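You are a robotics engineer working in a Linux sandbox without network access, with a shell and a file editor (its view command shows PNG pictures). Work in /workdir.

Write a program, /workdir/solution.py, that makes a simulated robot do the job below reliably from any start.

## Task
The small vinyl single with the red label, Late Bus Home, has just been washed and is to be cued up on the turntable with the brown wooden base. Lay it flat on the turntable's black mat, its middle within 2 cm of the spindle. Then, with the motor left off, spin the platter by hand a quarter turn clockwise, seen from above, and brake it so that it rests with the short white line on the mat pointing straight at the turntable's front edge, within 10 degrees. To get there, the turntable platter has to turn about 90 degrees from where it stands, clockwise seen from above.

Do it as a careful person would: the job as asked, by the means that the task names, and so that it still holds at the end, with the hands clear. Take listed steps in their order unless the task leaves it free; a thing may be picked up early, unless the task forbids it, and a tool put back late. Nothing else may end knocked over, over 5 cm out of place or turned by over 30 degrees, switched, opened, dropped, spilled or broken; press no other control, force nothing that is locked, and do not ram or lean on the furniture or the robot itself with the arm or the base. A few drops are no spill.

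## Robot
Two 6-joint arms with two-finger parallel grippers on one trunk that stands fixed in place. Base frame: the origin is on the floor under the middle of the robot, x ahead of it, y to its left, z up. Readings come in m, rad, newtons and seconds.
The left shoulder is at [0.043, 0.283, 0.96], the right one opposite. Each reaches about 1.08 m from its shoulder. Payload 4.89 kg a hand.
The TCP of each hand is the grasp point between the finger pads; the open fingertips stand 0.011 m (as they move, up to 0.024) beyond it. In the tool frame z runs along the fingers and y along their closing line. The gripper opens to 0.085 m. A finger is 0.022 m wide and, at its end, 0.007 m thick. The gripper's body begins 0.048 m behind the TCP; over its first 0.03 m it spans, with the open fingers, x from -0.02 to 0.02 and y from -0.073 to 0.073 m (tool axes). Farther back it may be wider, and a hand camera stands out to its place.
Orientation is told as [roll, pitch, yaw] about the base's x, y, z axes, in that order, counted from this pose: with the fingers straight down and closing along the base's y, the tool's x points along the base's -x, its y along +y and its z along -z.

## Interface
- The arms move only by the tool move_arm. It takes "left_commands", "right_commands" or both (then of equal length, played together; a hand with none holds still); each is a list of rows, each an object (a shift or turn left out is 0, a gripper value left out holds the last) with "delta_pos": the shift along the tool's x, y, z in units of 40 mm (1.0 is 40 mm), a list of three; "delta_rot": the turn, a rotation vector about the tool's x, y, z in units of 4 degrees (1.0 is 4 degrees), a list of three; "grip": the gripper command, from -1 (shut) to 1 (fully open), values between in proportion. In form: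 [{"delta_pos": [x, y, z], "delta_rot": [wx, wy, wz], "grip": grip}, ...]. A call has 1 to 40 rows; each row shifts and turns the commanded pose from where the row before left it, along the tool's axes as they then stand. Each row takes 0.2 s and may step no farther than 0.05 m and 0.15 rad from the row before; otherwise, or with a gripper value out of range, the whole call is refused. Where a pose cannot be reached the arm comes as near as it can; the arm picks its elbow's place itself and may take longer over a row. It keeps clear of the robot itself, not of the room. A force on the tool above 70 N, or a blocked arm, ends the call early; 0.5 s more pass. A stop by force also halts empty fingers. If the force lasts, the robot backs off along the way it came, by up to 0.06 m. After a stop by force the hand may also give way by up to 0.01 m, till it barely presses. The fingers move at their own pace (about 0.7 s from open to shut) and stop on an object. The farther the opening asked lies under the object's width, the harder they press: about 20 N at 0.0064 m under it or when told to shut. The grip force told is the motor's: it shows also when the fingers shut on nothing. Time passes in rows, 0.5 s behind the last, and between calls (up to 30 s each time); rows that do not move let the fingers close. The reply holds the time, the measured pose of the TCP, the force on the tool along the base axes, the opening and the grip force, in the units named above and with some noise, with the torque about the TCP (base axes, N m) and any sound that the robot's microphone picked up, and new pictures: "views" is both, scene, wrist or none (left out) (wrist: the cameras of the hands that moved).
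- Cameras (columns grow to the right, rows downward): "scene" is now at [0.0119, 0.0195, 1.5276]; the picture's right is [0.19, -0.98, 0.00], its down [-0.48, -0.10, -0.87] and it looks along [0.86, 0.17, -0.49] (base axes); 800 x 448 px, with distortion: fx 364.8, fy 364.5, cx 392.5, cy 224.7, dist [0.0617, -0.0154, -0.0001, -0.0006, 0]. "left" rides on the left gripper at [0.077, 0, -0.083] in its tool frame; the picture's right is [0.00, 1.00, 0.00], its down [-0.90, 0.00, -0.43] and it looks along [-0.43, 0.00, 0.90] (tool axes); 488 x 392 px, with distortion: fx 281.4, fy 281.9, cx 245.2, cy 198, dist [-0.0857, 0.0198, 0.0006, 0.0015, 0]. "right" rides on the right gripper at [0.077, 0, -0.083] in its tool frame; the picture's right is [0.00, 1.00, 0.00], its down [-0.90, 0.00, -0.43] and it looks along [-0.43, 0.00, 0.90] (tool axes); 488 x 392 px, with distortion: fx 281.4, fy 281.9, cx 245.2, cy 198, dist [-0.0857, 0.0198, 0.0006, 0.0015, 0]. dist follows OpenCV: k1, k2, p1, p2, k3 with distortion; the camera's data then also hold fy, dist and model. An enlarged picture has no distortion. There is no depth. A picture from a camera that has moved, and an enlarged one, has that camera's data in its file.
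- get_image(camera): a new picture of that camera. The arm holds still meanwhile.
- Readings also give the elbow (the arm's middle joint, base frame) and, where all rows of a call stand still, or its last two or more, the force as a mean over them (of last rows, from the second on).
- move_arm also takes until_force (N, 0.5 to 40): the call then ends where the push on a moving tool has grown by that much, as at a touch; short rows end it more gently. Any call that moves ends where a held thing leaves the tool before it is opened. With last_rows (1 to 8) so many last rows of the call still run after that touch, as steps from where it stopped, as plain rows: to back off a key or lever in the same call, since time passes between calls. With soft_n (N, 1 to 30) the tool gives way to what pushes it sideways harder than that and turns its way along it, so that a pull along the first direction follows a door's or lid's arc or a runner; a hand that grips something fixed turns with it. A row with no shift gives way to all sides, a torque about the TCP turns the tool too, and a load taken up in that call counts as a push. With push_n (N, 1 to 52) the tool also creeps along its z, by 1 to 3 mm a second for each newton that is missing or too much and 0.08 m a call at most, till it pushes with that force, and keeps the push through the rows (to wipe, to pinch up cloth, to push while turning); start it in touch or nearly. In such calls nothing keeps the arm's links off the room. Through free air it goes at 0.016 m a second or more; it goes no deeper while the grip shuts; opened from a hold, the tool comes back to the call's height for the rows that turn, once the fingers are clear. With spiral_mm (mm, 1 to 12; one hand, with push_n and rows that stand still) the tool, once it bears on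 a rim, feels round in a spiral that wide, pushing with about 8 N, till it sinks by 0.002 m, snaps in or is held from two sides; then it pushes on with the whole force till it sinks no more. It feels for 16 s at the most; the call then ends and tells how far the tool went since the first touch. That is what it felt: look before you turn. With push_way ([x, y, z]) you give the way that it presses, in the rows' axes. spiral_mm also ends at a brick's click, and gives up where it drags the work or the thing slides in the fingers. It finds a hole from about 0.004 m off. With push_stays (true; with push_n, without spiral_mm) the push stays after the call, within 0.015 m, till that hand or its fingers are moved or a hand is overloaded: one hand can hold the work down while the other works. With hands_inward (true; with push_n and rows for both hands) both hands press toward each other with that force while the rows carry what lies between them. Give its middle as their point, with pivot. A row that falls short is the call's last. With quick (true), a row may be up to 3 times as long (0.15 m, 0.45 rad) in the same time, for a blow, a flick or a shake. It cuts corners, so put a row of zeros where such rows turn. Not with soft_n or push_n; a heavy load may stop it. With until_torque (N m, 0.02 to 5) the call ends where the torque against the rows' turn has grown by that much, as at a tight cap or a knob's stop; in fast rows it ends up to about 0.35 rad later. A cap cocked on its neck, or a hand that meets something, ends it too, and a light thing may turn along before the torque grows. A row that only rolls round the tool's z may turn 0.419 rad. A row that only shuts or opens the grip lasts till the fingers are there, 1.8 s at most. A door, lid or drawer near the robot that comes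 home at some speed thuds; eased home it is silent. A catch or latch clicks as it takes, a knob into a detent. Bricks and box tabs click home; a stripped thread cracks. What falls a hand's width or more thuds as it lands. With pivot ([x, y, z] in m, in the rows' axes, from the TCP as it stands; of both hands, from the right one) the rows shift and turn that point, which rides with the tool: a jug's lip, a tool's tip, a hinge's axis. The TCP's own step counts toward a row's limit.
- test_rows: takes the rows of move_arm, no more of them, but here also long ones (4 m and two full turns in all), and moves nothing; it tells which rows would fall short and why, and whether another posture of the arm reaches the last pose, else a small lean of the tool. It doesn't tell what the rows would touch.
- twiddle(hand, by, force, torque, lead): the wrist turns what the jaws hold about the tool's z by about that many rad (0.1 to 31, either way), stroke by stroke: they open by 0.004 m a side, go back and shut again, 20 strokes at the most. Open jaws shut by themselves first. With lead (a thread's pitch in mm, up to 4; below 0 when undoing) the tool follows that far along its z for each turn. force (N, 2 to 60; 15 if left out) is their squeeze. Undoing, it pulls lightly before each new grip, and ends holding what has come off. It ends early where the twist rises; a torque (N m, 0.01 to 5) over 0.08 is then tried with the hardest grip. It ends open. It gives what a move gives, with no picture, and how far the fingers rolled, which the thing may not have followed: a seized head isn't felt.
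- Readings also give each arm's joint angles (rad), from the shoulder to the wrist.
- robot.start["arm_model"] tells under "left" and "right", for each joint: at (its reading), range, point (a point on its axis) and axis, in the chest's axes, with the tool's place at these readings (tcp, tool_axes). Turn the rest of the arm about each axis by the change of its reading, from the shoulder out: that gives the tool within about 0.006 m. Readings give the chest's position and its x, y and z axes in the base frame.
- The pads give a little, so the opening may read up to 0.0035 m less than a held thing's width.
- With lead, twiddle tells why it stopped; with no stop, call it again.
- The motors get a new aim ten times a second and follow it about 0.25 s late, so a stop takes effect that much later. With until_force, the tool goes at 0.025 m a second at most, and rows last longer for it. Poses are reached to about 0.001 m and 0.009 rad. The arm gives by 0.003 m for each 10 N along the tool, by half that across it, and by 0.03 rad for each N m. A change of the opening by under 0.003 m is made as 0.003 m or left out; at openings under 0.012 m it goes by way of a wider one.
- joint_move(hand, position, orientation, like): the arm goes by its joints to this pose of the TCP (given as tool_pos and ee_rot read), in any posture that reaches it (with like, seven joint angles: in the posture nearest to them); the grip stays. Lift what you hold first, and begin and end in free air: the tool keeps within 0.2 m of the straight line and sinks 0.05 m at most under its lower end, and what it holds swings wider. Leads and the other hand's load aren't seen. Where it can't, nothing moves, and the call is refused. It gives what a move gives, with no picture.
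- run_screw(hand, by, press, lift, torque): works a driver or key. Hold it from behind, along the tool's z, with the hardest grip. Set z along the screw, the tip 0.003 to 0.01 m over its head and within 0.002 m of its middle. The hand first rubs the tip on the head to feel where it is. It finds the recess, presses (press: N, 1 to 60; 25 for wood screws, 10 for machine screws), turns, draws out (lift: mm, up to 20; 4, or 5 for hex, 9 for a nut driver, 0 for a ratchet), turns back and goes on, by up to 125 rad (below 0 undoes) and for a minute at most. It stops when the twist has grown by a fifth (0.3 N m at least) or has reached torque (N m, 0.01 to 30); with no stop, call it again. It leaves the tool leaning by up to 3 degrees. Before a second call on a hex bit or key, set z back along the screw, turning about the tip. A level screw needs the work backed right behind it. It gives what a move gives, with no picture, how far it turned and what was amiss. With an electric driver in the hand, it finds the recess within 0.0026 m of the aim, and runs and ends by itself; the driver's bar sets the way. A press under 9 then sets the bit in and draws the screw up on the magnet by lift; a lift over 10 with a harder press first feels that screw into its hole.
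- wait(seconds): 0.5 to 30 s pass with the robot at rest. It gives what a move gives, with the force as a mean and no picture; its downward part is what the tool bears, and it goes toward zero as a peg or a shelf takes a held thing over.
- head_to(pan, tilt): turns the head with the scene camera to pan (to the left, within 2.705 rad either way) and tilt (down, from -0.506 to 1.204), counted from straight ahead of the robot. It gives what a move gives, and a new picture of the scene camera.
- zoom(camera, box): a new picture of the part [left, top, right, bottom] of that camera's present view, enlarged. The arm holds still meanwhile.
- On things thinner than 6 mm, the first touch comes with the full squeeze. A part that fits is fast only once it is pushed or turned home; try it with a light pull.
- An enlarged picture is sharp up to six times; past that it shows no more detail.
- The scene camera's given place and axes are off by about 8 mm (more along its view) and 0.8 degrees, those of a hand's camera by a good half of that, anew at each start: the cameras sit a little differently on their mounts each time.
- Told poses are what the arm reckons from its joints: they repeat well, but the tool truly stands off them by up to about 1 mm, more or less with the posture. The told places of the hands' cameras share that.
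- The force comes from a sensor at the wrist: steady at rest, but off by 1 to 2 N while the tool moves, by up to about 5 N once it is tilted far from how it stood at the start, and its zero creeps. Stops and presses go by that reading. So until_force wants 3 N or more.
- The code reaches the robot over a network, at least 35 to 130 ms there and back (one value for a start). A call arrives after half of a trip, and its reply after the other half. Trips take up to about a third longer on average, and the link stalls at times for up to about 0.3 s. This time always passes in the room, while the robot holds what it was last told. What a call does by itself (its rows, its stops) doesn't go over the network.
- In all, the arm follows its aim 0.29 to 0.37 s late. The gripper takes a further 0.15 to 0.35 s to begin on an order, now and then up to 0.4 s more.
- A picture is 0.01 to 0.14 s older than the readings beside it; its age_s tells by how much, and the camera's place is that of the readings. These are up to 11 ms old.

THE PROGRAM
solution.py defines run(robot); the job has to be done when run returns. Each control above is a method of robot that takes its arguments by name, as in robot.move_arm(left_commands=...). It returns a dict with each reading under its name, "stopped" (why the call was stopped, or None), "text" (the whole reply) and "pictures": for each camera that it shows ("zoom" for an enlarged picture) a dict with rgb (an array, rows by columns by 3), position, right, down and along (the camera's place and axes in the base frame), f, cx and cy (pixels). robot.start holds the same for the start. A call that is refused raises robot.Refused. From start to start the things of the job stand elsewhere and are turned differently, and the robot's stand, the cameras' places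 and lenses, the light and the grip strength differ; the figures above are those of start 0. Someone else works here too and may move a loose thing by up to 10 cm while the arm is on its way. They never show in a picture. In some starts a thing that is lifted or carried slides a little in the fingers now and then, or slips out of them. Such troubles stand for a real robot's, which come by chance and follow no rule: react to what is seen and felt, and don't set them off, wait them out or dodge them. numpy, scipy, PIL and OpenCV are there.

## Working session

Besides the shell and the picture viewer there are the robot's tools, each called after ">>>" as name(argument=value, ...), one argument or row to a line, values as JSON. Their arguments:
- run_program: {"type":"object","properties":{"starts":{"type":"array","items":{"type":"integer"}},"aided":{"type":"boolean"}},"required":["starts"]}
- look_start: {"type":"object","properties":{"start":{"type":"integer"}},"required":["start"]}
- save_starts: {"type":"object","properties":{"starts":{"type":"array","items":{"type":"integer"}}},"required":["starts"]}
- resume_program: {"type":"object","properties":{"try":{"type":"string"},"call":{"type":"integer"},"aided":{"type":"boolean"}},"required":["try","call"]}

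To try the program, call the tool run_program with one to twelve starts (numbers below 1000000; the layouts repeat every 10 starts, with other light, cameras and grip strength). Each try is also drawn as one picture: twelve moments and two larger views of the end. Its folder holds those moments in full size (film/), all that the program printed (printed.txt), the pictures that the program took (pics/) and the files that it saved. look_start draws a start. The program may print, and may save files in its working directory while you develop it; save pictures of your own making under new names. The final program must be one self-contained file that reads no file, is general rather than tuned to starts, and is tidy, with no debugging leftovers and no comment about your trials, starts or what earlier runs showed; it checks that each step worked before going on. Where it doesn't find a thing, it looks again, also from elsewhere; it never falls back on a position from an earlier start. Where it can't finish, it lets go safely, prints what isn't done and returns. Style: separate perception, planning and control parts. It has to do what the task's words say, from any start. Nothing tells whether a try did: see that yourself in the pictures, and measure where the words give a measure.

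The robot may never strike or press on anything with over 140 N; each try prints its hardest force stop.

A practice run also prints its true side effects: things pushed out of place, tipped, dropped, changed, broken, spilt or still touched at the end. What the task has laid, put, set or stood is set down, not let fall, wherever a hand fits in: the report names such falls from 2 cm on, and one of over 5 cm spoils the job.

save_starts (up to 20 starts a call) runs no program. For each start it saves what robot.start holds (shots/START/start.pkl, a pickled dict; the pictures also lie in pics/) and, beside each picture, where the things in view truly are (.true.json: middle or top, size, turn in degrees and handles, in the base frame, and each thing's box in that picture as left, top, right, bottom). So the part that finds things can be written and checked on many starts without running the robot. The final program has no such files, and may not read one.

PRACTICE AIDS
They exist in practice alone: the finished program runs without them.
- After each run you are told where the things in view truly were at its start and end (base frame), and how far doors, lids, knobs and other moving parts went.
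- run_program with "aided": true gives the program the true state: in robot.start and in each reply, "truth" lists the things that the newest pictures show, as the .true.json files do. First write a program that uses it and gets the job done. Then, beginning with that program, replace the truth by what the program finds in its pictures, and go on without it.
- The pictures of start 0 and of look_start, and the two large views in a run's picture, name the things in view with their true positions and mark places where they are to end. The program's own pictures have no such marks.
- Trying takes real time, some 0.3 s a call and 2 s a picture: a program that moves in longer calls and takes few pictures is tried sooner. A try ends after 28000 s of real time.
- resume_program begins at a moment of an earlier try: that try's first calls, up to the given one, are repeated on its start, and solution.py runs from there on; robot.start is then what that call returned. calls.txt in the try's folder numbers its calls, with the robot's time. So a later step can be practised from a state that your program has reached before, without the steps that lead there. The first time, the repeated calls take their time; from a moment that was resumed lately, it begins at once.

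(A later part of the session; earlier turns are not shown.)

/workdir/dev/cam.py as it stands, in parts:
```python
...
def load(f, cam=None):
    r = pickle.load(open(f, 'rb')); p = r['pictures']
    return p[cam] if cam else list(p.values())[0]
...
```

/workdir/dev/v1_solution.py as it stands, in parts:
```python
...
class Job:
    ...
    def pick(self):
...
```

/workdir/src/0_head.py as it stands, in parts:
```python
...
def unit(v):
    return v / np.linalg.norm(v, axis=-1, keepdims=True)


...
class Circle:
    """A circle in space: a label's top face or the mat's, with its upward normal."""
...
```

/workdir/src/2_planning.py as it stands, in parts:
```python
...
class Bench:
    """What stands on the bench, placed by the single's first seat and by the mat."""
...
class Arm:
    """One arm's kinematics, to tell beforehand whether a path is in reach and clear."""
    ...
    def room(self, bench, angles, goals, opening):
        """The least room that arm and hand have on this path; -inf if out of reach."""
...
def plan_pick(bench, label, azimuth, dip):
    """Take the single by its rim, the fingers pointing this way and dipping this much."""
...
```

```bash
cd /workdir && f() { grep -v "zoom\|head_to\|get_image\|survey/move\|views_around\|search/\|park/\|survey/survey" runs/015_start$1/log.txt | sed 's/np.float64//g' | awk '{k=$1} k!=p{n=0} {n++; p=k} n<=3' | cut -c1-150 | sed -n "$2"; }; echo == 420; f 420 '11,22p'; echo == 424; f 424 '13,36p'; echo == 427; f 427 '13,34p'; echo == 425; f 425 '13,44p'
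```

```text
== 420
set_down/move/follow 40.6 l [0.8017, 0.2519, 1.0594] [-1.1, 2.0, -1.6] 0.0023 ([0.8, 0.178, 1.033], 19) 0.0 
lay_single/set_down/open_to 41.9 l [0.8017, 0.2521, 1.0594] [-0.9, 2.0, -1.2] 0.0121 ([0.8, 0.181, 0.984], 51) 0.0 
_run_code/lay_single/set_down 43.0 wait ([0.8, 0.181, 0.984], 51) 0.0 
measure_hold/holds/open_to 44.6 l [0.8017, 0.2524, 1.0592] [-0.9, 2.1, -1.0] 0.0027 ([0.8, 0.161, 1.004], 34) 0.0 
set_down/measure_hold/open_to 45.6 l [0.8017, 0.2524, 1.0593] [-0.9, 2.6, -1.3] 0.0027 ([0.8, 0.161, 1.004], 34) 0.0 
set_down/measure_hold/open_to 46.7 l [0.8019, 0.2528, 1.0593] [-0.9, 2.6, -1.2] 0.0027 ([0.8, 0.162, 1.004], 34) 0.0 
set_down/measure_hold/open_to 47.7 l [0.8019, 0.2528, 1.0594] [-0.7, 2.6, -1.2] 0.0027 ([0.8, 0.162, 1.004], 34) 0.0 
_run_code/let_go/follow 71.6 l [0.8016, 0.2531, 1.0567] [-0.9, 3.2, -1.1] 0.0027 ([0.8, 0.161, 1.002], 33) 0.0 stopped in row 3 (left hand): the force
let_go/release/open_to 73.0 l [0.8019, 0.2518, 1.0565] [-1.5, 1.7, -1.5] 0.016 ([0.8, 0.161, 1.0], 32) 0.0 
let_go/release/follow 78.3 l [0.8022, 0.2975, 1.0307] [-1.0, 0.6, -0.3] 0.016 ([0.802, 0.181, 0.939], 15) 0.0 
let_go/clear_hands/follow 81.2 l [0.8019, 0.336, 1.0629] [-0.9, 0.8, -0.7] 0.016 ([0.802, 0.181, 0.939], 15) 0.0 
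== 424
_run_code/lay_single/set_down 43.3 wait ([0.804, -0.008, 0.983], 51) -0.0 
measure_hold/holds/open_to 44.6 l [0.806, 0.0653, 1.0632] [1.7, 1.7, 0.3] 0.0 ([0.804, -0.01, 0.916], 1) -0.0 
lay_single/clear_hands/open_to 46.1 l [0.806, 0.0653, 1.0632] [1.3, 1.8, 0.6] 0.022 ([0.804, -0.01, 0.916], 1) -0.0 
lay_single/clear_hands/follow 48.8 l [0.8056, 0.1119, 1.0824] [1.7, 1.7, 0.9] 0.022 ([0.804, -0.01, 0.916], 1) -0.0 
SURVEY [ 0.805 -0.011  0.919] 0.8 [-0.002 -0.014  1.   ] truth ([0.804, -0.01, 0.916], 1) mat [ 0.811 -0.18   0.915]
PICK ((-14.0), (40.0), (0.0025714580748040844))
lay_single/take/open_to 73.3 l [0.8094, 0.1336, 1.0196] [1.7, 0.5, 0.3] 0.022 ([0.804, -0.01, 0.916], 1) -0.0 
take/move/follow 77.0 l [0.6995, 0.0173, 0.9697] [0.0, 3.5, -0.1] 0.022 ([0.804, -0.01, 0.916], 1) -0.0 
lay_single/take/follow 79.2 l [0.6994, 0.0172, 0.9355] [0.1, 3.7, 0.0] 0.022 ([0.804, -0.01, 0.916], 1) -0.0 
take/move/follow 81.6 l [0.74, 0.007, 0.9352] [0.0, 3.1, -0.4] 0.022 ([0.825, -0.018, 0.916], 1) 0.9 
take/move/follow 84.7 l [0.754, 0.0022, 0.9897] [0.4, 4.6, -1.6] 0.022 ([0.839, -0.022, 0.941], 24) 3.2 
lay_single/take/open_to 86.2 l [0.754, 0.0023, 0.9898] [0.3, 4.2, -0.1] 0.0023 ([0.842, -0.023, 0.946], 24) 3.4 
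take/move/follow 87.3 l [0.7543, 0.0025, 1.0196] [-0.2, 3.9, -1.0] 0.0019 ([0.84, -0.022, 0.967], 30) 2.9 
set_down/measure_hold/open_to 89.4 l [0.7543, 0.0024, 1.0197] [-0.3, 4.2, -1.6] 0.0019 ([0.839, -0.022, 0.966], 31) 2.9 
set_down/measure_hold/open_to 91.6 l [0.7543, 0.0024, 1.0197] [-0.4, 4.3, -0.8] 0.0023 ([0.839, -0.022, 0.966], 31) 2.9 
set_down/measure_hold/open_to 95.9 l [0.7543, 0.0024, 1.0197] [-0.5, 4.1, -1.5] 0.0023 ([0.839, -0.022, 0.966], 31) 2.9 
_run_code/let_go/follow 176.0 l [0.7541, 0.0022, 0.9917] [1.1, 3.9, 0.6] 0.0023 ([0.843, -0.023, 0.947], 24) 6.1 
let_go/release/open_to 177.3 l [0.7541, 0.0022, 0.9916] [1.0, 4.2, -0.2] 0.016 ([0.841, -0.023, 0.942], 25) 6.1 
let_go/release/follow 182.8 l [0.6988, 0.0169, 0.9388] [0.9, 3.3, 0.0] 0.016 ([0.839, -0.023, 0.916], 1) 6.6 
let_go/clear_hands/follow 185.7 l [0.6615, 0.0271, 0.9701] [1.3, 3.3, -0.3] 0.016 ([0.839, -0.023, 0.916], 1) 6.6 
== 427
lay_single/set_down/open_to 43.5 l [0.8083, -0.0764, 1.0634] [-0.9, 1.9, 1.0] 0.0122 ([0.809, -0.117, 0.916], 1) 0.0 
_run_code/lay_single/set_down 44.6 wait ([0.809, -0.117, 0.915], 0) 0.0 
measure_hold/holds/open_to 45.8 l [0.8083, -0.0764, 1.0634] [-1.1, 1.6, 0.6] 0.0 ([0.809, -0.117, 0.915], 0) 0.0 
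lay_single/clear_hands/open_to 47.1 l [0.8083, -0.0764, 1.0633] [-1.0, 1.7, 1.0] 0.0221 ([0.809, -0.117, 0.915], 0) 0.0 
SURVEY [ 0.806 -0.116  0.917] 0.3 [ 0.004 -0.     1.   ] truth ([0.809, -0.117, 0.915], 0) mat [ 0.808 -0.229  0.914]
PICK ((-45.0), (40.0), (0.0020775829279023944))
lay_single/take/open_to 67.3 l [0.7631, -0.029, 1.0576] [-1.0, 0.5, -0.4] 0.0218 ([0.809, -0.117, 0.915], 0) 0.0 
take/move/follow 69.6 l [0.7286, -0.0371, 0.9693] [-0.7, 0.4, 0.0] 0.0218 ([0.809, -0.117, 0.915], 0) 0.0 
lay_single/take/follow 71.8 l [0.7288, -0.0371, 0.9344] [-1.8, -0.3, -0.3] 0.0218 ([0.809, -0.117, 0.915], 0) 0.0 
take/move/follow 74.3 l [0.7592, -0.0672, 0.9337] [-0.8, 1.1, -0.9] 0.0218 ([0.826, -0.129, 0.916], 0) 1.6 
take/move/follow 77.6 l [0.77, -0.0787, 0.9937] [-1.0, 0.7, -0.8] 0.0218 ([0.838, -0.139, 0.946], 21) 3.5 
lay_single/take/open_to 79.0 l [0.77, -0.0787, 0.9937] [-0.7, 0.6, -0.6] 0.0026 ([0.84, -0.141, 0.95], 24) 3.8 
take/move/follow 80.1 l [0.7703, -0.0788, 1.0228] [-1.3, 0.5, -1.0] 0.0026 ([0.837, -0.138, 0.97], 31) 3.5 
set_down/measure_hold/open_to 82.4 l [0.7702, -0.0788, 1.0229] [-1.5, 0.5, -0.8] 0.0026 ([0.837, -0.137, 0.97], 31) 3.5 
set_down/measure_hold/open_to 83.4 l [0.7702, -0.0788, 1.0229] [-1.6, 0.2, -0.7] 0.0026 ([0.837, -0.137, 0.969], 32) 3.5 
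set_down/measure_hold/open_to 84.4 l [0.7702, -0.0788, 1.0229] [-1.3, 0.3, -1.3] 0.0026 ([0.837, -0.137, 0.969], 32) 3.5 
_run_code/let_go/follow 120.0 l [0.7696, -0.0782, 0.9947] [-1.4, 0.8, 0.2] 0.0026 ([0.84, -0.14, 0.95], 25) 6.7 
let_go/release/open_to 121.3 l [0.7696, -0.0782, 0.9947] [-1.3, 0.6, -0.4] 0.016 ([0.839, -0.139, 0.947], 22) 6.7 
let_go/release/follow 126.8 l [0.7293, -0.0373, 0.942] [-1.9, 0.1, -0.7] 0.016 ([0.84, -0.132, 0.915], 0) 7.3 
let_go/clear_hands/follow 129.7 l [0.7029, -0.01, 0.9734] [-0.9, 0.0, -1.5] 0.016 ([0.84, -0.132, 0.915], 0) 7.3 
== 425
_run_code/lay_single/set_down 45.5 wait ([0.802, -0.009, 0.916], 1) -0.1 
measure_hold/holds/open_to 46.8 l [0.8052, 0.0375, 1.0628] [-2.4, 0.5, 1.8] 0.0 ([0.802, -0.009, 0.916], 1) -0.1 
lay_single/clear_hands/open_to 48.1 l [0.8052, 0.0375, 1.0629] [-2.4, 0.5, 1.8] 0.0219 ([0.802, -0.009, 0.916], 1) -0.1 
lay_single/clear_hands/follow 51.0 l [0.8056, 0.0835, 1.0821] [-2.9, 0.8, 1.5] 0.0219 ([0.802, -0.009, 0.916], 1) -0.1 
SURVEY [ 0.802 -0.01   0.917] 0.9 [ 0.002 -0.015  1.   ] truth ([0.802, -0.009, 0.916], 1) mat [ 0.809 -0.181  0.913]
PICK ((-14.0), (40.0), (0.004134141183239077))
lay_single/take/open_to 75.7 l [0.8069, 0.1347, 1.0165] [-2.3, 0.6, 1.9] 0.0216 ([0.802, -0.009, 0.916], 1) -0.1 
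take/move/follow 79.4 l [0.695, 0.0176, 0.97] [-2.7, 0.3, -0.2] 0.0216 ([0.802, -0.009, 0.916], 1) -0.1 
lay_single/take/follow 81.7 l [0.6952, 0.0177, 0.9356] [-1.9, 0.1, 0.2] 0.0216 ([0.802, -0.009, 0.916], 1) -0.1 
take/move/follow 84.2 l [0.7363, 0.0079, 0.9354] [-2.7, 0.1, -0.1] 0.0216 ([0.825, -0.016, 0.916], 1) 0.9 
take/move/follow 87.3 l [0.75, 0.0028, 0.9893] [-2.4, -0.2, -0.4] 0.0216 ([0.84, -0.021, 0.94], 23) 3.4 
lay_single/take/open_to 88.8 l [0.75, 0.0029, 0.989] [-2.4, -0.3, 0.0] 0.0024 ([0.845, -0.018, 0.945], 24) 3.5 
take/move/follow 90.1 l [0.7502, 0.0028, 1.0197] [-2.6, 0.2, -0.5] 0.0021 ([0.836, -0.015, 0.96], 36) 2.7 
set_down/measure_hold/open_to 94.9 l [0.7502, 0.0027, 1.0196] [-2.6, 0.2, -0.4] 0.0 ([0.857, -0.021, 0.916], 1) 3.0 
lay_single/clear_hands/open_to 96.2 l [0.7502, 0.0027, 1.0197] [-2.7, 0.0, -0.3] 0.0219 ([0.857, -0.021, 0.916], 1) 3.0 
lay_single/clear_hands/follow 99.1 l [0.7083, 0.0134, 1.0434] [-2.5, -0.1, 0.0] 0.0219 ([0.857, -0.021, 0.916], 1) 3.0 
SURVEY [ 0.855 -0.021  0.918] 0.9 [ 0.003 -0.015  1.   ] truth ([0.857, -0.021, 0.916], 1) mat [ 0.808 -0.18   0.914]
PICK ((-14.0), (40.0), (0.008904537522605772))
lay_single/take/open_to 119.5 l [0.813, 0.0661, 1.0596] [-1.0, 0.5, 0.5] 0.0225 ([0.857, -0.021, 0.916], 1) 3.0 
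take/move/follow 122.4 l [0.7503, 0.0061, 0.9698] [-2.0, 0.0, -0.2] 0.0225 ([0.857, -0.021, 0.916], 1) 3.0 
lay_single/take/follow 124.6 l [0.7501, 0.0071, 0.9353] [-2.2, 0.4, 0.2] 0.0225 ([0.857, -0.021, 0.916], 1) 3.0 
take/move/follow 127.2 l [0.7906, -0.004, 0.9349] [-2.4, 0.0, -0.2] 0.0225 ([0.878, -0.029, 0.916], 1) 4.1 
take/move/follow 129.9 l [0.8028, -0.0081, 0.982] [-2.7, 0.3, -0.2] 0.0225 ([0.895, -0.03, 0.916], 1) 5.8 
lay_single/take/open_to 131.2 l [0.8028, -0.0082, 0.982] [-2.3, 0.4, -0.3] 0.0 ([0.895, -0.03, 0.916], 1) 5.8 
lay_single/clear_hands/open_to 132.5 l [0.8028, -0.0082, 0.982] [-2.6, 0.6, -0.1] 0.0219 ([0.895, -0.03, 0.916], 1) 5.8 
lay_single/clear_hands/follow 135.2 l [0.761, 0.0025, 1.0068] [-2.4, -0.1, -0.3] 0.0219 ([0.895, -0.03, 0.916], 1) 5.8 
SURVEY [ 0.893 -0.03   0.918] 0.8 [ 0.001 -0.014  1.   ] truth ([0.895, -0.03, 0.916], 1) mat [ 0.808 -0.18   0.914]
PICK ((-14.0), (40.0), (0.01019467016934894))
lay_single/take/open_to 158.5 l [0.8491, 0.0589, 1.0603] [-1.4, 0.2, 0.1] 0.0216 ([0.895, -0.03, 0.916], 1) 5.8 
take/move/follow 161.4 l [0.7864, -0.0013, 0.9709] [-2.2, 0.4, 0.0] 0.0216 ([0.895, -0.03, 0.916], 1) 5.8 
lay_single/take/follow 163.7 l [0.787, -0.0016, 0.9357] [-2.1, 0.6, 0.2] 0.0216 ([0.895, -0.03, 0.916], 1) 5.8 
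take/move/follow 166.2 l [0.8277, -0.0125, 0.9359] [-2.4, 0.2, 0.0] 0.0216 ([0.915, -0.039, 0.916], 1) 6.9 
```

```bash
cd /workdir && cat > dev/tplan3.py <<'EOF'
import sys, types, pickle, numpy as np, time
src=''.join(open(f'/workdir/src/{n}').read() for n in ('0_head.py','1_perception.py','2_planning.py'))
m=types.ModuleType('m'); sys.modules['m']=m; exec(src,m.__dict__)
cases={'424':(4,[.804,-.01,.917],[0,-.014,1]),'427':(7,[.809,-.117,.916],[0,0,1]),'204':(4,[.807,-.041,.914],[0,.19,.98]),'425b':(5,[.857,-.021,.917],[0,-.014,1])}
for name,(lay,c,n) in cases.items():
    start=pickle.load(open(f'/workdir/shots/{lay}/start.pkl','rb'))
    arm=m.Arm(start,'left')
    dy=-.05 if lay in (1,7) else 0
    b=m.Bench(np.array([.8,.22+dy,.932]),np.array([.81,-.18+dy,.914]),np.pi)
    angles=pickle.load(open('/workdir/runs/015_start424/pick.pkl','rb'))[3]
    lab=m.Circle(np.array(c),m.unit(np.array(n,float)))
    print(name); print('      ',*[f'{a:4d}' for a in range(-90,76,15)])
    for dip in (15,20,25,32,40):
        r=[arm.room(b,angles,m.plan_pick(b,lab,np.radians(a),np.radians(dip)).poses,m.ENTRY_OPENING) for a in range(-90,76,15)]
        print(f'dip {dip}',*[f'{x*1000:4.0f}' if np.isfinite(x) else '   x' for x in r])
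EOF
python3 dev/tplan3.py
```

```text
424
        -90  -75  -60  -45  -30  -15    0   15   30   45   60   75
dip 15    x -103  -52  -53  -43  -31  -27  -32  -32    x    x    x
dip 20  -31  -70  -31  -31  -33  -11  -10  -19  -11    x    x    x
dip 25  -26  -41  -20  -18  -18  -10   -5  -13   -0    x    x    x
dip 32  -18  -15  -17  -12  -11   -7   -1   -3    0    x    x    x
dip 40  -11  -15  -17  -11  -11    1    4    1    4    x    x    x
427
        -90  -75  -60  -45  -30  -15    0   15   30   45   60   75
dip 15 -113 -122  -61  -38  -30  -33  -30  -35    x    x    x    x
dip 20  -53  -85  -62  -29   -6  -18  -13  -16  -27    x    x    x
dip 25  -34  -60  -51  -22   -5  -13  -12  -12  -15    x    x    x
dip 32  -30  -23  -22   -8   -5   -3  -10  -10  -10    x    x    x
dip 40  -25  -18  -11   -1    6   -1  -10  -10  -10    x    x    x
204
        -90  -75  -60  -45  -30  -15    0   15   30   45   60   75
dip 15    x -145  -82  -73  -61  -47  -31  -28  -22    x    x    x
dip 20    x -143  -68  -57  -28  -12  -20   -9  -10    x    x    x
dip 25    x -121  -57  -48  -24   -7  -16   -8   -7    x    x    x
dip 32  -48  -67  -48  -39  -25   -1   -8   -7   -7    x    x    x
dip 40  -34  -36  -37  -25  -19    1   -3   -7   -6    x    x    x
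425b
        -90  -75  -60  -45  -30  -15    0   15   30   45   60   75
dip 15    x -117  -97  -55  -36  -30  -30  -34  -63    x    x    x
dip 20  -49  -71  -83  -48  -32  -11  -16  -14  -50    x    x    x
dip 25  -25  -33  -58  -44  -21  -11  -14  -16  -19    x    x    x
dip 32  -19  -22  -19  -20  -12   -5   -3   -5  -10    x    x    x
dip 40  -21  -23  -16  -16   -6    5    8   -4  -10    x    x    x
```

```bash
cd /workdir; ls; ls dev src; wc -l src/*; cat dev/build.sh dev/mk.sh
```

```text
__pycache__
dev
pics
runs
shots
solution.py
src
start0
dev:
build.sh
cam.py
dbg1.py
dbg2.py
dbg3.py
dbg4.py
dbg5.py
e1.py
e2.py
e3.py
e4.py
e5.py
gf.py
inject.py
k2.py
kin.py
lib.py
lib2.py
mk.sh
mont.py
tp.py
tp2.py
tplan.py
tplan2.py
tplan3.py
v1_solution.py
v2_solution.py

src:
0_head.py
1_perception.py
2_planning.py
3_control.py
  124 src/0_head.py
  295 src/1_perception.py
  297 src/2_planning.py
  443 src/3_control.py
 1159 total
#!/bin/sh
cd /workdir && cat src/0_head.py src/1_perception.py src/2_planning.py src/3_control.py "$@" > solution.py && python3 -c "import solution"
#!/bin/sh
cd /workdir && printf '\nFAULT_TABLE = %s\n' "$1" > /tmp/ft.py && sed -i "s#^FAULTS = .*#FAULTS = FAULT_TABLE#" dev/inject.py && cat src/0_head.py src/1_perception.py src/2_planning.py src/3_control.py /tmp/ft.py dev/inject.py > solution.py && python3 -m py_compile solution.py
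```

```bash
cd /workdir; cat src/0_head.py src/1_perception.py
```

```text
"""Cue up the washed single: lay it over the turntable's spindle, then turn the platter.

The left hand pinches the single by its overhanging rim, sets its far edge on the mat
and lowers the near edge on one finger.  The right hand then leads the platter round
with a fingertip on the mat and holds it still.

Parts: geometry, perception, planning, control.  Units are m, rad and N.
"""
from contextlib import suppress
from dataclasses import dataclass

import cv2
import numpy as np
from scipy.optimize import least_squares
from scipy.spatial.transform import Rotation

# Sizes of the things.
DISC_RADIUS = 0.0875
DISC_THICKNESS = 0.002
LABEL_RADIUS = 0.046
MAT_RADIUS = 0.130
MAT_THICKNESS = 0.002
PLATTER_RADIUS = 0.135
PLATTER_HEIGHT = 0.018
LINE_RADII = (0.105, 0.119)

# Sizes of the gripper.
FULL_OPENING = 0.085
TIP = 0.024                 # nearly shut fingertips stand this far beyond the TCP
FINGER_WIDTH = 0.022
HAND_CAMERA = np.array([0.077, 0.0, -0.083])


# ======================================================================================
# Geometry
# ======================================================================================

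UP = np.array([0.0, 0.0, 1.0])
FINGERS_DOWN = np.diag([-1.0, 1.0, -1.0])
deg = np.radians


def unit(v):
    return v / np.linalg.norm(v, axis=-1, keepdims=True)


def heading(angle):
    """Level unit vector(s) at this angle, counted anticlockwise from the base's x."""
    angle = np.asarray(angle, float)
    return np.stack([np.cos(angle), np.sin(angle), np.zeros_like(angle)], axis=-1)


def bearing(v):
    return float(np.arctan2(v[1], v[0]))


def wrap(angle):
    return (angle + np.pi) % (2 * np.pi) - np.pi


def rotation(vector):
    return cv2.Rodrigues(np.asarray(vector, float))[0]


def rotation_between(a, b):
    """Rotation vector that takes the axes a to the axes b, in a's own frame."""
    return Rotation.from_matrix(a.T @ b).as_rotvec()


def tool_axes(along, closing):
    """Tool axes with the fingers along one direction, closing about along another."""
    z = unit(along)
    y = unit(closing - z * (closing @ z))
    return np.column_stack([np.cross(y, z), y, z])


def dipped(along, normal, dip):
    """Tool axes that dip by this angle into a plane, the +y finger being the lower one."""
    return tool_axes(np.cos(dip) * along - np.sin(dip) * normal, -normal)


@dataclass
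class Pose:
    """The TCP's position and the tool's axes (columns)."""
    position: np.ndarray
    axes: np.ndarray

    def shifted(self, by):
        return Pose(self.position + by, self.axes)


def steps_along(start, goals, step, turn):
    """Poses from start (left out) through the goals, at most step and turn apart."""
    poses = []
    for goal in goals:
        shift, twist = goal.position - start.position, rotation_between(start.axes, goal.axes)
        count = int(np.ceil(max(np.linalg.norm(shift) / step, np.linalg.norm(twist) / turn, 1)))
        poses += [Pose(start.position + share * shift, start.axes @ rotation(share * twist))
                  for share in np.arange(1, count + 1) / count]
        start = goal
    return poses


@dataclass
class Circle:
    """A circle in space: a label's top face or the mat's, with its upward normal."""
    centre: np.ndarray
    normal: np.ndarray

    @property
    def tilt(self):
        return float(np.arccos(np.clip(self.normal[2], -1.0, 1.0)))

    def spoke(self, angle):
        """Unit vector(s) in the plane that point along this heading, seen from above."""
        level = heading(angle)
        return unit(level - np.multiply.outer(level @ self.normal / self.normal[2], UP))

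    def spokes(self, count):
        first = self.spoke(0.0)
        angles = np.arange(count)[:, None] * 2 * np.pi / count
        return np.cos(angles) * first + np.sin(angles) * np.cross(self.normal, first)


# ======================================================================================
# Perception
# ======================================================================================

EDGE_POINTS = 120
MOUNT_SPREAD = {"scene": (0.008, deg(0.8)), "left": (0.005, deg(0.5))}


class View:
    """A picture and its camera.  mounts holds each camera's measured mounting error."""

    def __init__(self, picture, camera, mounts):
        self.camera, self.mounts = camera, mounts
        self.rgb = np.asarray(picture["rgb"], np.float32)
        self.told_position = np.asarray(picture["position"], float)
        self.told_axes = np.array([picture[k] for k in ("right", "down", "along")], float)
        self.f = float(picture["f"])
        self.matrix = np.array([[self.f, 0, picture["cx"]],
                                [0, picture.get("fy", self.f), picture["cy"]], [0, 0, 1.0]])
        self.dist = np.asarray(picture.get("dist", np.zeros(5)), float)

    def place(self, mount=None):
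        """The camera's position and axes (rows: right, down, along)."""
        mount = self.mounts[self.camera] if mount is None else mount
        return (self.told_position + mount[:3] @ self.told_axes,
                rotation(mount[3:]) @ self.told_axes)

    def project(self, points):
        position, axes = self.place()
        local = (np.asarray(points) - position) @ axes.T
        flat = np.clip(local[..., :2] / np.maximum(local[..., 2:], 1e-3), -1.6, 1.6)
        x, y = flat[..., 0], flat[..., 1]
        k1, k2, p1, p2, k3 = self.dist
        r2 = x * x + y * y
        radial = 1 + r2 * (k1 + r2 * (k2 + r2 * k3))
        bent = np.stack([x * radial + 2 * p1 * x * y + p2 * (r2 + 2 * x * x),
                         y * radial + p1 * (r2 + 2 * y * y) + 2 * p2 * x * y], axis=-1)
        return bent * np.diag(self.matrix)[:2] + self.matrix[:2, 2]

    def rays(self, pixels):
        """Directions of these pixels in the camera's own axes."""
        flat = cv2.undistortPoints(np.asarray(pixels, float).reshape(-1, 1, 2),
                                   self.matrix, self.dist).reshape(-1, 2)
        return np.column_stack([flat, np.ones(len(flat))])

    def shows(self, pixels):
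        height, width = self.rgb.shape[:2]
        return np.all((pixels >= 0) & (pixels <= [width - 1, height - 1]), axis=-1)

    def onto_plane(self, point, origin, normal):
        """Slide a point along its line of sight into a plane that it is known to lie in."""
        position = self.place()[0]
        sight = point - position
        return position + sight * ((origin - position) @ normal) / (sight @ normal)

    def log_grey(self):
        return np.log(cv2.GaussianBlur(self.rgb.mean(axis=2), (0, 0), 0.6) + 8)


def sample(image, pixels):
    pixels = pixels.astype(np.float32)
    return cv2.remap(image, pixels[..., 0], pixels[..., 1], cv2.INTER_LINEAR,
                     borderMode=cv2.BORDER_REPLICATE)


@dataclass
class Outline:
    """Edge points of a circle, as found in one view."""
    view: View
    rays: np.ndarray
    scale: np.ndarray       # pixels that each point moves per m of radius
    sunk: np.ndarray        # how far each point lies under the circle's plane

    def misfit(self, circle, radius, mount=None):
        """How many pixels each point lies outside that circle."""
        position, axes = self.view.place(mount)
        rays = self.rays @ axes
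        reach = ((circle.centre - position) @ circle.normal - self.sunk) / (rays @ circle.normal)
        offset = position + rays * reach[:, None] - circle.centre
        return (np.linalg.norm(offset, axis=1) - radius) * self.scale

    def support(self, circle, radius):
        """Share of the whole circle that the edge points bear out."""
        return np.sum(np.abs(self.misfit(circle, radius)) < 1.0) / EDGE_POINTS


def trace(view, circle, radius, span, image, accept, sunk=0.0):
    """Look across a circle's expected outline for the place where image steps down.

    span is the half-width of the search in pixels; accept judges the colours just inside
    and just outside; the half that faces the camera is taken to lie sunk lower.
    """
    spokes = circle.spokes(EDGE_POINTS)
    depth = np.where(spokes @ (view.place()[0] - circle.centre) > radius, sunk, 0.0)
    points = circle.centre + radius * spokes - depth[:, None] * circle.normal
    pixels = view.project(points)
    tangent = unit(np.roll(pixels, -1, axis=0) - np.roll(pixels, 1, axis=0))
    across = tangent[:, ::-1] * [1, -1]
    scale = np.sum((view.project(points + 0.001 * spokes) - pixels) * across, axis=1) / 0.001
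    across *= np.sign(scale)[:, None]

    steps = np.arange(-span - 3, span + 3.01, 0.25)
    profile = sample(image, pixels[:, None] + steps[None, :, None] * across[:, None])
    fall = profile[:, 8:-16] - profile[:, 16:-8]
    near = np.argmax(fall, axis=1)[:, None] + 12 + np.arange(-7, 8)
    window = np.take_along_axis(profile, near, axis=1)
    slope = np.maximum(window[:, :-1] - window[:, 1:], 0) ** 2 + 1e-9
    offset = np.sum(slope * (steps[near[:, :-1]] + 0.125), axis=1) / slope.sum(axis=1)

    edge = pixels + offset[:, None] * across
    inner, outer = (sample(view.rgb, (edge + side * across)[None])[0] for side in (-2.5, 1.5))
    good = accept(inner, outer) & view.shows(edge)
    if good.sum() < EDGE_POINTS / 4:
        return None
    return Outline(view, view.rays(edge[good]), np.abs(scale[good]), depth[good])


def is_red(rgb):
    red, green, blue = np.moveaxis(rgb, -1, 0)
    strong = (red > 22) & (np.maximum(green, blue) < 0.56 * red)
    return strong & (green - blue < 0.24 * (red - blue))


def trace_label(view, label, span):
    def red_on_black(inner, outer):
        return is_red(inner) & (outer[:, 0] < 0.7 * inner[:, 0])
    redness = cv2.GaussianBlur(view.rgb[..., 0] - view.rgb[..., 1], (0, 0), 0.6)
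    return trace(view, label, LABEL_RADIUS, span, redness, red_on_black)


def trace_mat(view, mat, span):
    def light_outside(inner, outer):
        return outer.mean(axis=1) > 1.25 * inner.mean(axis=1) + 3
    darkness = -cv2.GaussianBlur(view.rgb.mean(axis=2), (0, 0), 0.6)
    return trace(view, mat, MAT_RADIUS, span, darkness, light_outside, MAT_THICKNESS)


def fit_circle(outlines, guess, radius):
    """The circle of this radius that fits the outlines best."""
    def circle(x):
        return Circle(guess.centre + x[:3], unit(guess.normal + [*x[3:], 0]))

    def misfit(x):
        return np.concatenate([o.misfit(circle(x), radius) for o in outlines])

    return circle(least_squares(misfit, np.zeros(5), x_scale=[0.001] * 3 + [0.02] * 2,
                                loss="cauchy", f_scale=0.6, max_nfev=60).x)


def settle(view, guess, radius, tracer, spans):
    """Trace and fit in turn.  Gives (circle, outline), or None if the edge is not there."""
    for span in spans:
        outline = tracer(view, guess, span)
        if outline is None:
            return None
        guess = fit_circle([outline], guess, radius)
    return (guess, outline) if outline.support(guess, radius) > 0.5 else None


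def looks_like_single(view, label):
    """A red ring with a hole, amid black vinyl."""
    radii = np.array([0.010, 0.028, 0.040, 0.056, 0.072])[:, None, None]
    colours = sample(view.rgb, view.project(label.centre + radii * label.spokes(60)))
    red = is_red(colours)
    black = colours[3:, :, 0] < 0.6 * np.median(colours[1:3, :, 0])
    return red[0].mean() < 0.7 and red[1:3].mean() > 0.5 and (black & ~red[3:]).mean() > 0.6


def find_label(view):
    """The red label of the single as (circle, outline), or None."""
    mask = is_red(cv2.GaussianBlur(view.rgb, (0, 0), 0.7)).astype(np.uint8)
    mask = cv2.morphologyEx(mask, cv2.MORPH_CLOSE, np.ones((3, 3), np.uint8))
    contours = cv2.findContours(mask, cv2.RETR_EXTERNAL, cv2.CHAIN_APPROX_NONE)[0]
    position, axes = view.place()
    for contour in sorted(contours, key=cv2.contourArea, reverse=True)[:25]:
        hull = cv2.convexHull(contour).reshape(-1, 2)
        if len(hull) < 8 or cv2.contourArea(contour) < 100:
            continue
        rays = unit(view.rays(hull) @ axes)
        first, second = np.unravel_index(np.argmin(rays @ rays.T), (len(rays),) * 2)
        distance = 2 * LABEL_RADIUS / np.linalg.norm(rays[first] - rays[second])
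        if distance > 2.0:
            continue
        guess = Circle(position + distance * unit(rays[first] + rays[second]), UP)
        scale = np.full(len(hull), view.f / distance)
        rough = Outline(view, view.rays(hull), scale, np.zeros(len(hull)))
        guess = fit_circle([rough], guess, LABEL_RADIUS)
        if guess.normal[2] < 0.3 or not looks_like_single(view, guess):
            continue
        found = settle(view, guess, LABEL_RADIUS, trace_label, (3, 2))
        if found:
            return found
    return None


def find_mat(view, near, within):
    """The mat in its light ring, sought so far round a point: (circle, outline) or None."""
    cell = 0.0025
    ticks = np.arange(-within - 0.16, within + 0.16, cell)
    grid = near + np.stack(np.meshgrid(ticks, ticks, [0.0], indexing="ij"), axis=-1)[:, :, 0]
    pixels = view.project(grid)
    plan = sample(view.log_grey(), pixels)
    ridges = cv2.morphologyEx(plan, cv2.MORPH_TOPHAT, np.ones((7, 7), np.uint8))
    ridges = (np.minimum(ridges, 0.4) * view.shows(pixels)).astype(np.float32)

    ring = (MAT_RADIUS + PLATTER_RADIUS) / 2
    distance = np.hypot(*np.meshgrid(*[np.arange(-70, 71) * cell] * 2))
    best = (0.0, near, 1.0)
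    for size in np.arange(0.88, 1.121, 0.015):
        on, inside = (np.exp(-0.5 * ((distance - size * r) / 0.003) ** 2)
                      for r in (ring, ring - 0.018))
        score = cv2.filter2D(ridges, -1, on / on.sum() - inside / inside.sum(),
                             borderType=cv2.BORDER_CONSTANT)
        peak = np.unravel_index(np.argmax(score), score.shape)
        if score[peak] > best[0]:
            best = (score[peak], grid[peak], size)
    score, centre, size = best
    if score < 0.1:
        return None
    position = view.place()[0]
    guess = Circle(position + (centre - position) / size, UP)
    span = max(2.0, 0.004 * view.f / np.linalg.norm(guess.centre - position))
    found = settle(view, guess, MAT_RADIUS, trace_mat, (span, 2, 1.5))
    return found if found and found[0].tilt < deg(6) else None


def calibrate(label, label_outlines, mat, mat_outlines):
    """Fit both circles and the cameras' mounting errors to all views together.

    Gives the label, the mat, the mounts and the worst view's typical misfit in pixels.
    """
    cameras = list(MOUNT_SPREAD)
    spread = np.concatenate([np.repeat(MOUNT_SPREAD[c], 3) for c in cameras])

    def unpack(x):
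        return (Circle(label.centre + x[:3], unit(label.normal + [*x[3:5], 0])),
                Circle(mat.centre + x[5:8], UP), dict(zip(cameras, x[8:].reshape(-1, 6))))

    def misfits(x):
        new_label, new_mat, mounts = unpack(x)
        return ([o.misfit(new_label, LABEL_RADIUS, mounts[o.view.camera]) for o in label_outlines]
                + [o.misfit(new_mat, MAT_RADIUS, mounts[o.view.camera]) for o in mat_outlines])

    def cost(x):
        softened = [np.arcsinh(m) * np.sqrt(60 / len(m)) for m in misfits(x)]
        return np.concatenate(softened + [x[8:] / spread])

    scale = np.concatenate([[0.001] * 3, [0.02] * 2, [0.001] * 3, spread / 5])
    x = least_squares(cost, np.zeros(len(scale)), x_scale=scale, max_nfev=100).x
    return (*unpack(x), max(np.median(np.abs(m)) for m in misfits(x)))


def hold_of(view, label, pose):
    """The held single's middle in the tool frame, or None if it does not lie along the pads."""
    middle = label.centre - DISC_THICKNESS / 2 * label.normal
    in_plane = view.onto_plane(middle, pose.position, pose.axes[:, 1])
    if np.linalg.norm(in_plane - middle) > 0.02 or -label.normal @ pose.axes[:, 1] < np.cos(deg(3)):
        return None
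    return pose.axes.T @ (in_plane - pose.position)


def find_front(view, mat):
    """Heading of the turntable's front: where its dark deck meets the wooden base."""
    smooth = cv2.GaussianBlur(view.rgb, (0, 0), 0.8)
    brown = (smooth[..., 0] - smooth[..., 2]) / (smooth.sum(axis=2) + 30)
    deck = mat.centre - PLATTER_HEIGHT * UP
    outward = np.arange(0.14, 0.20, 0.001)[:, None, None]
    sideways = np.arange(-0.13, 0.131, 0.004)[None, :, None]

    def contrast(angle):
        points = deck + outward * heading(angle) + sideways * heading(angle + np.pi / 2)
        strip = sample(brown, view.project(points))
        return np.max(np.mean(strip[3:] - strip[:-3], axis=1))

    angles = bearing(-mat.centre) + deg(np.arange(-44, 44, 0.25))
    contrasts = np.array([contrast(a) for a in angles])
    return float(angles[np.argmax(contrasts)]) if contrasts.max() > 0.05 else None


def find_line(view, mat):
    """Heading of the short white line on the mat, or None."""
    angles = deg(np.arange(0, 360, 0.25))
    radii = np.linspace(*LINE_RADII, 8)[:, None, None]
    pixels = view.project(mat.centre + radii * heading(angles))
    polar = sample(view.log_grey(), pixels)
    beside = np.maximum(np.roll(polar, 16, axis=1), np.roll(polar, -16, axis=1))
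    contrast = np.quantile((polar - beside) * view.shows(pixels), 0.25, axis=0)
    peak = np.argmax(contrast)
    if contrast[peak] < 0.5:
        return None
    offsets = wrap(angles - angles[peak])
    weights = np.maximum(contrast - contrast[peak] / 2, 0) * (np.abs(offsets) < deg(4))
    return float(angles[peak] + weights @ offsets / weights.sum())
```

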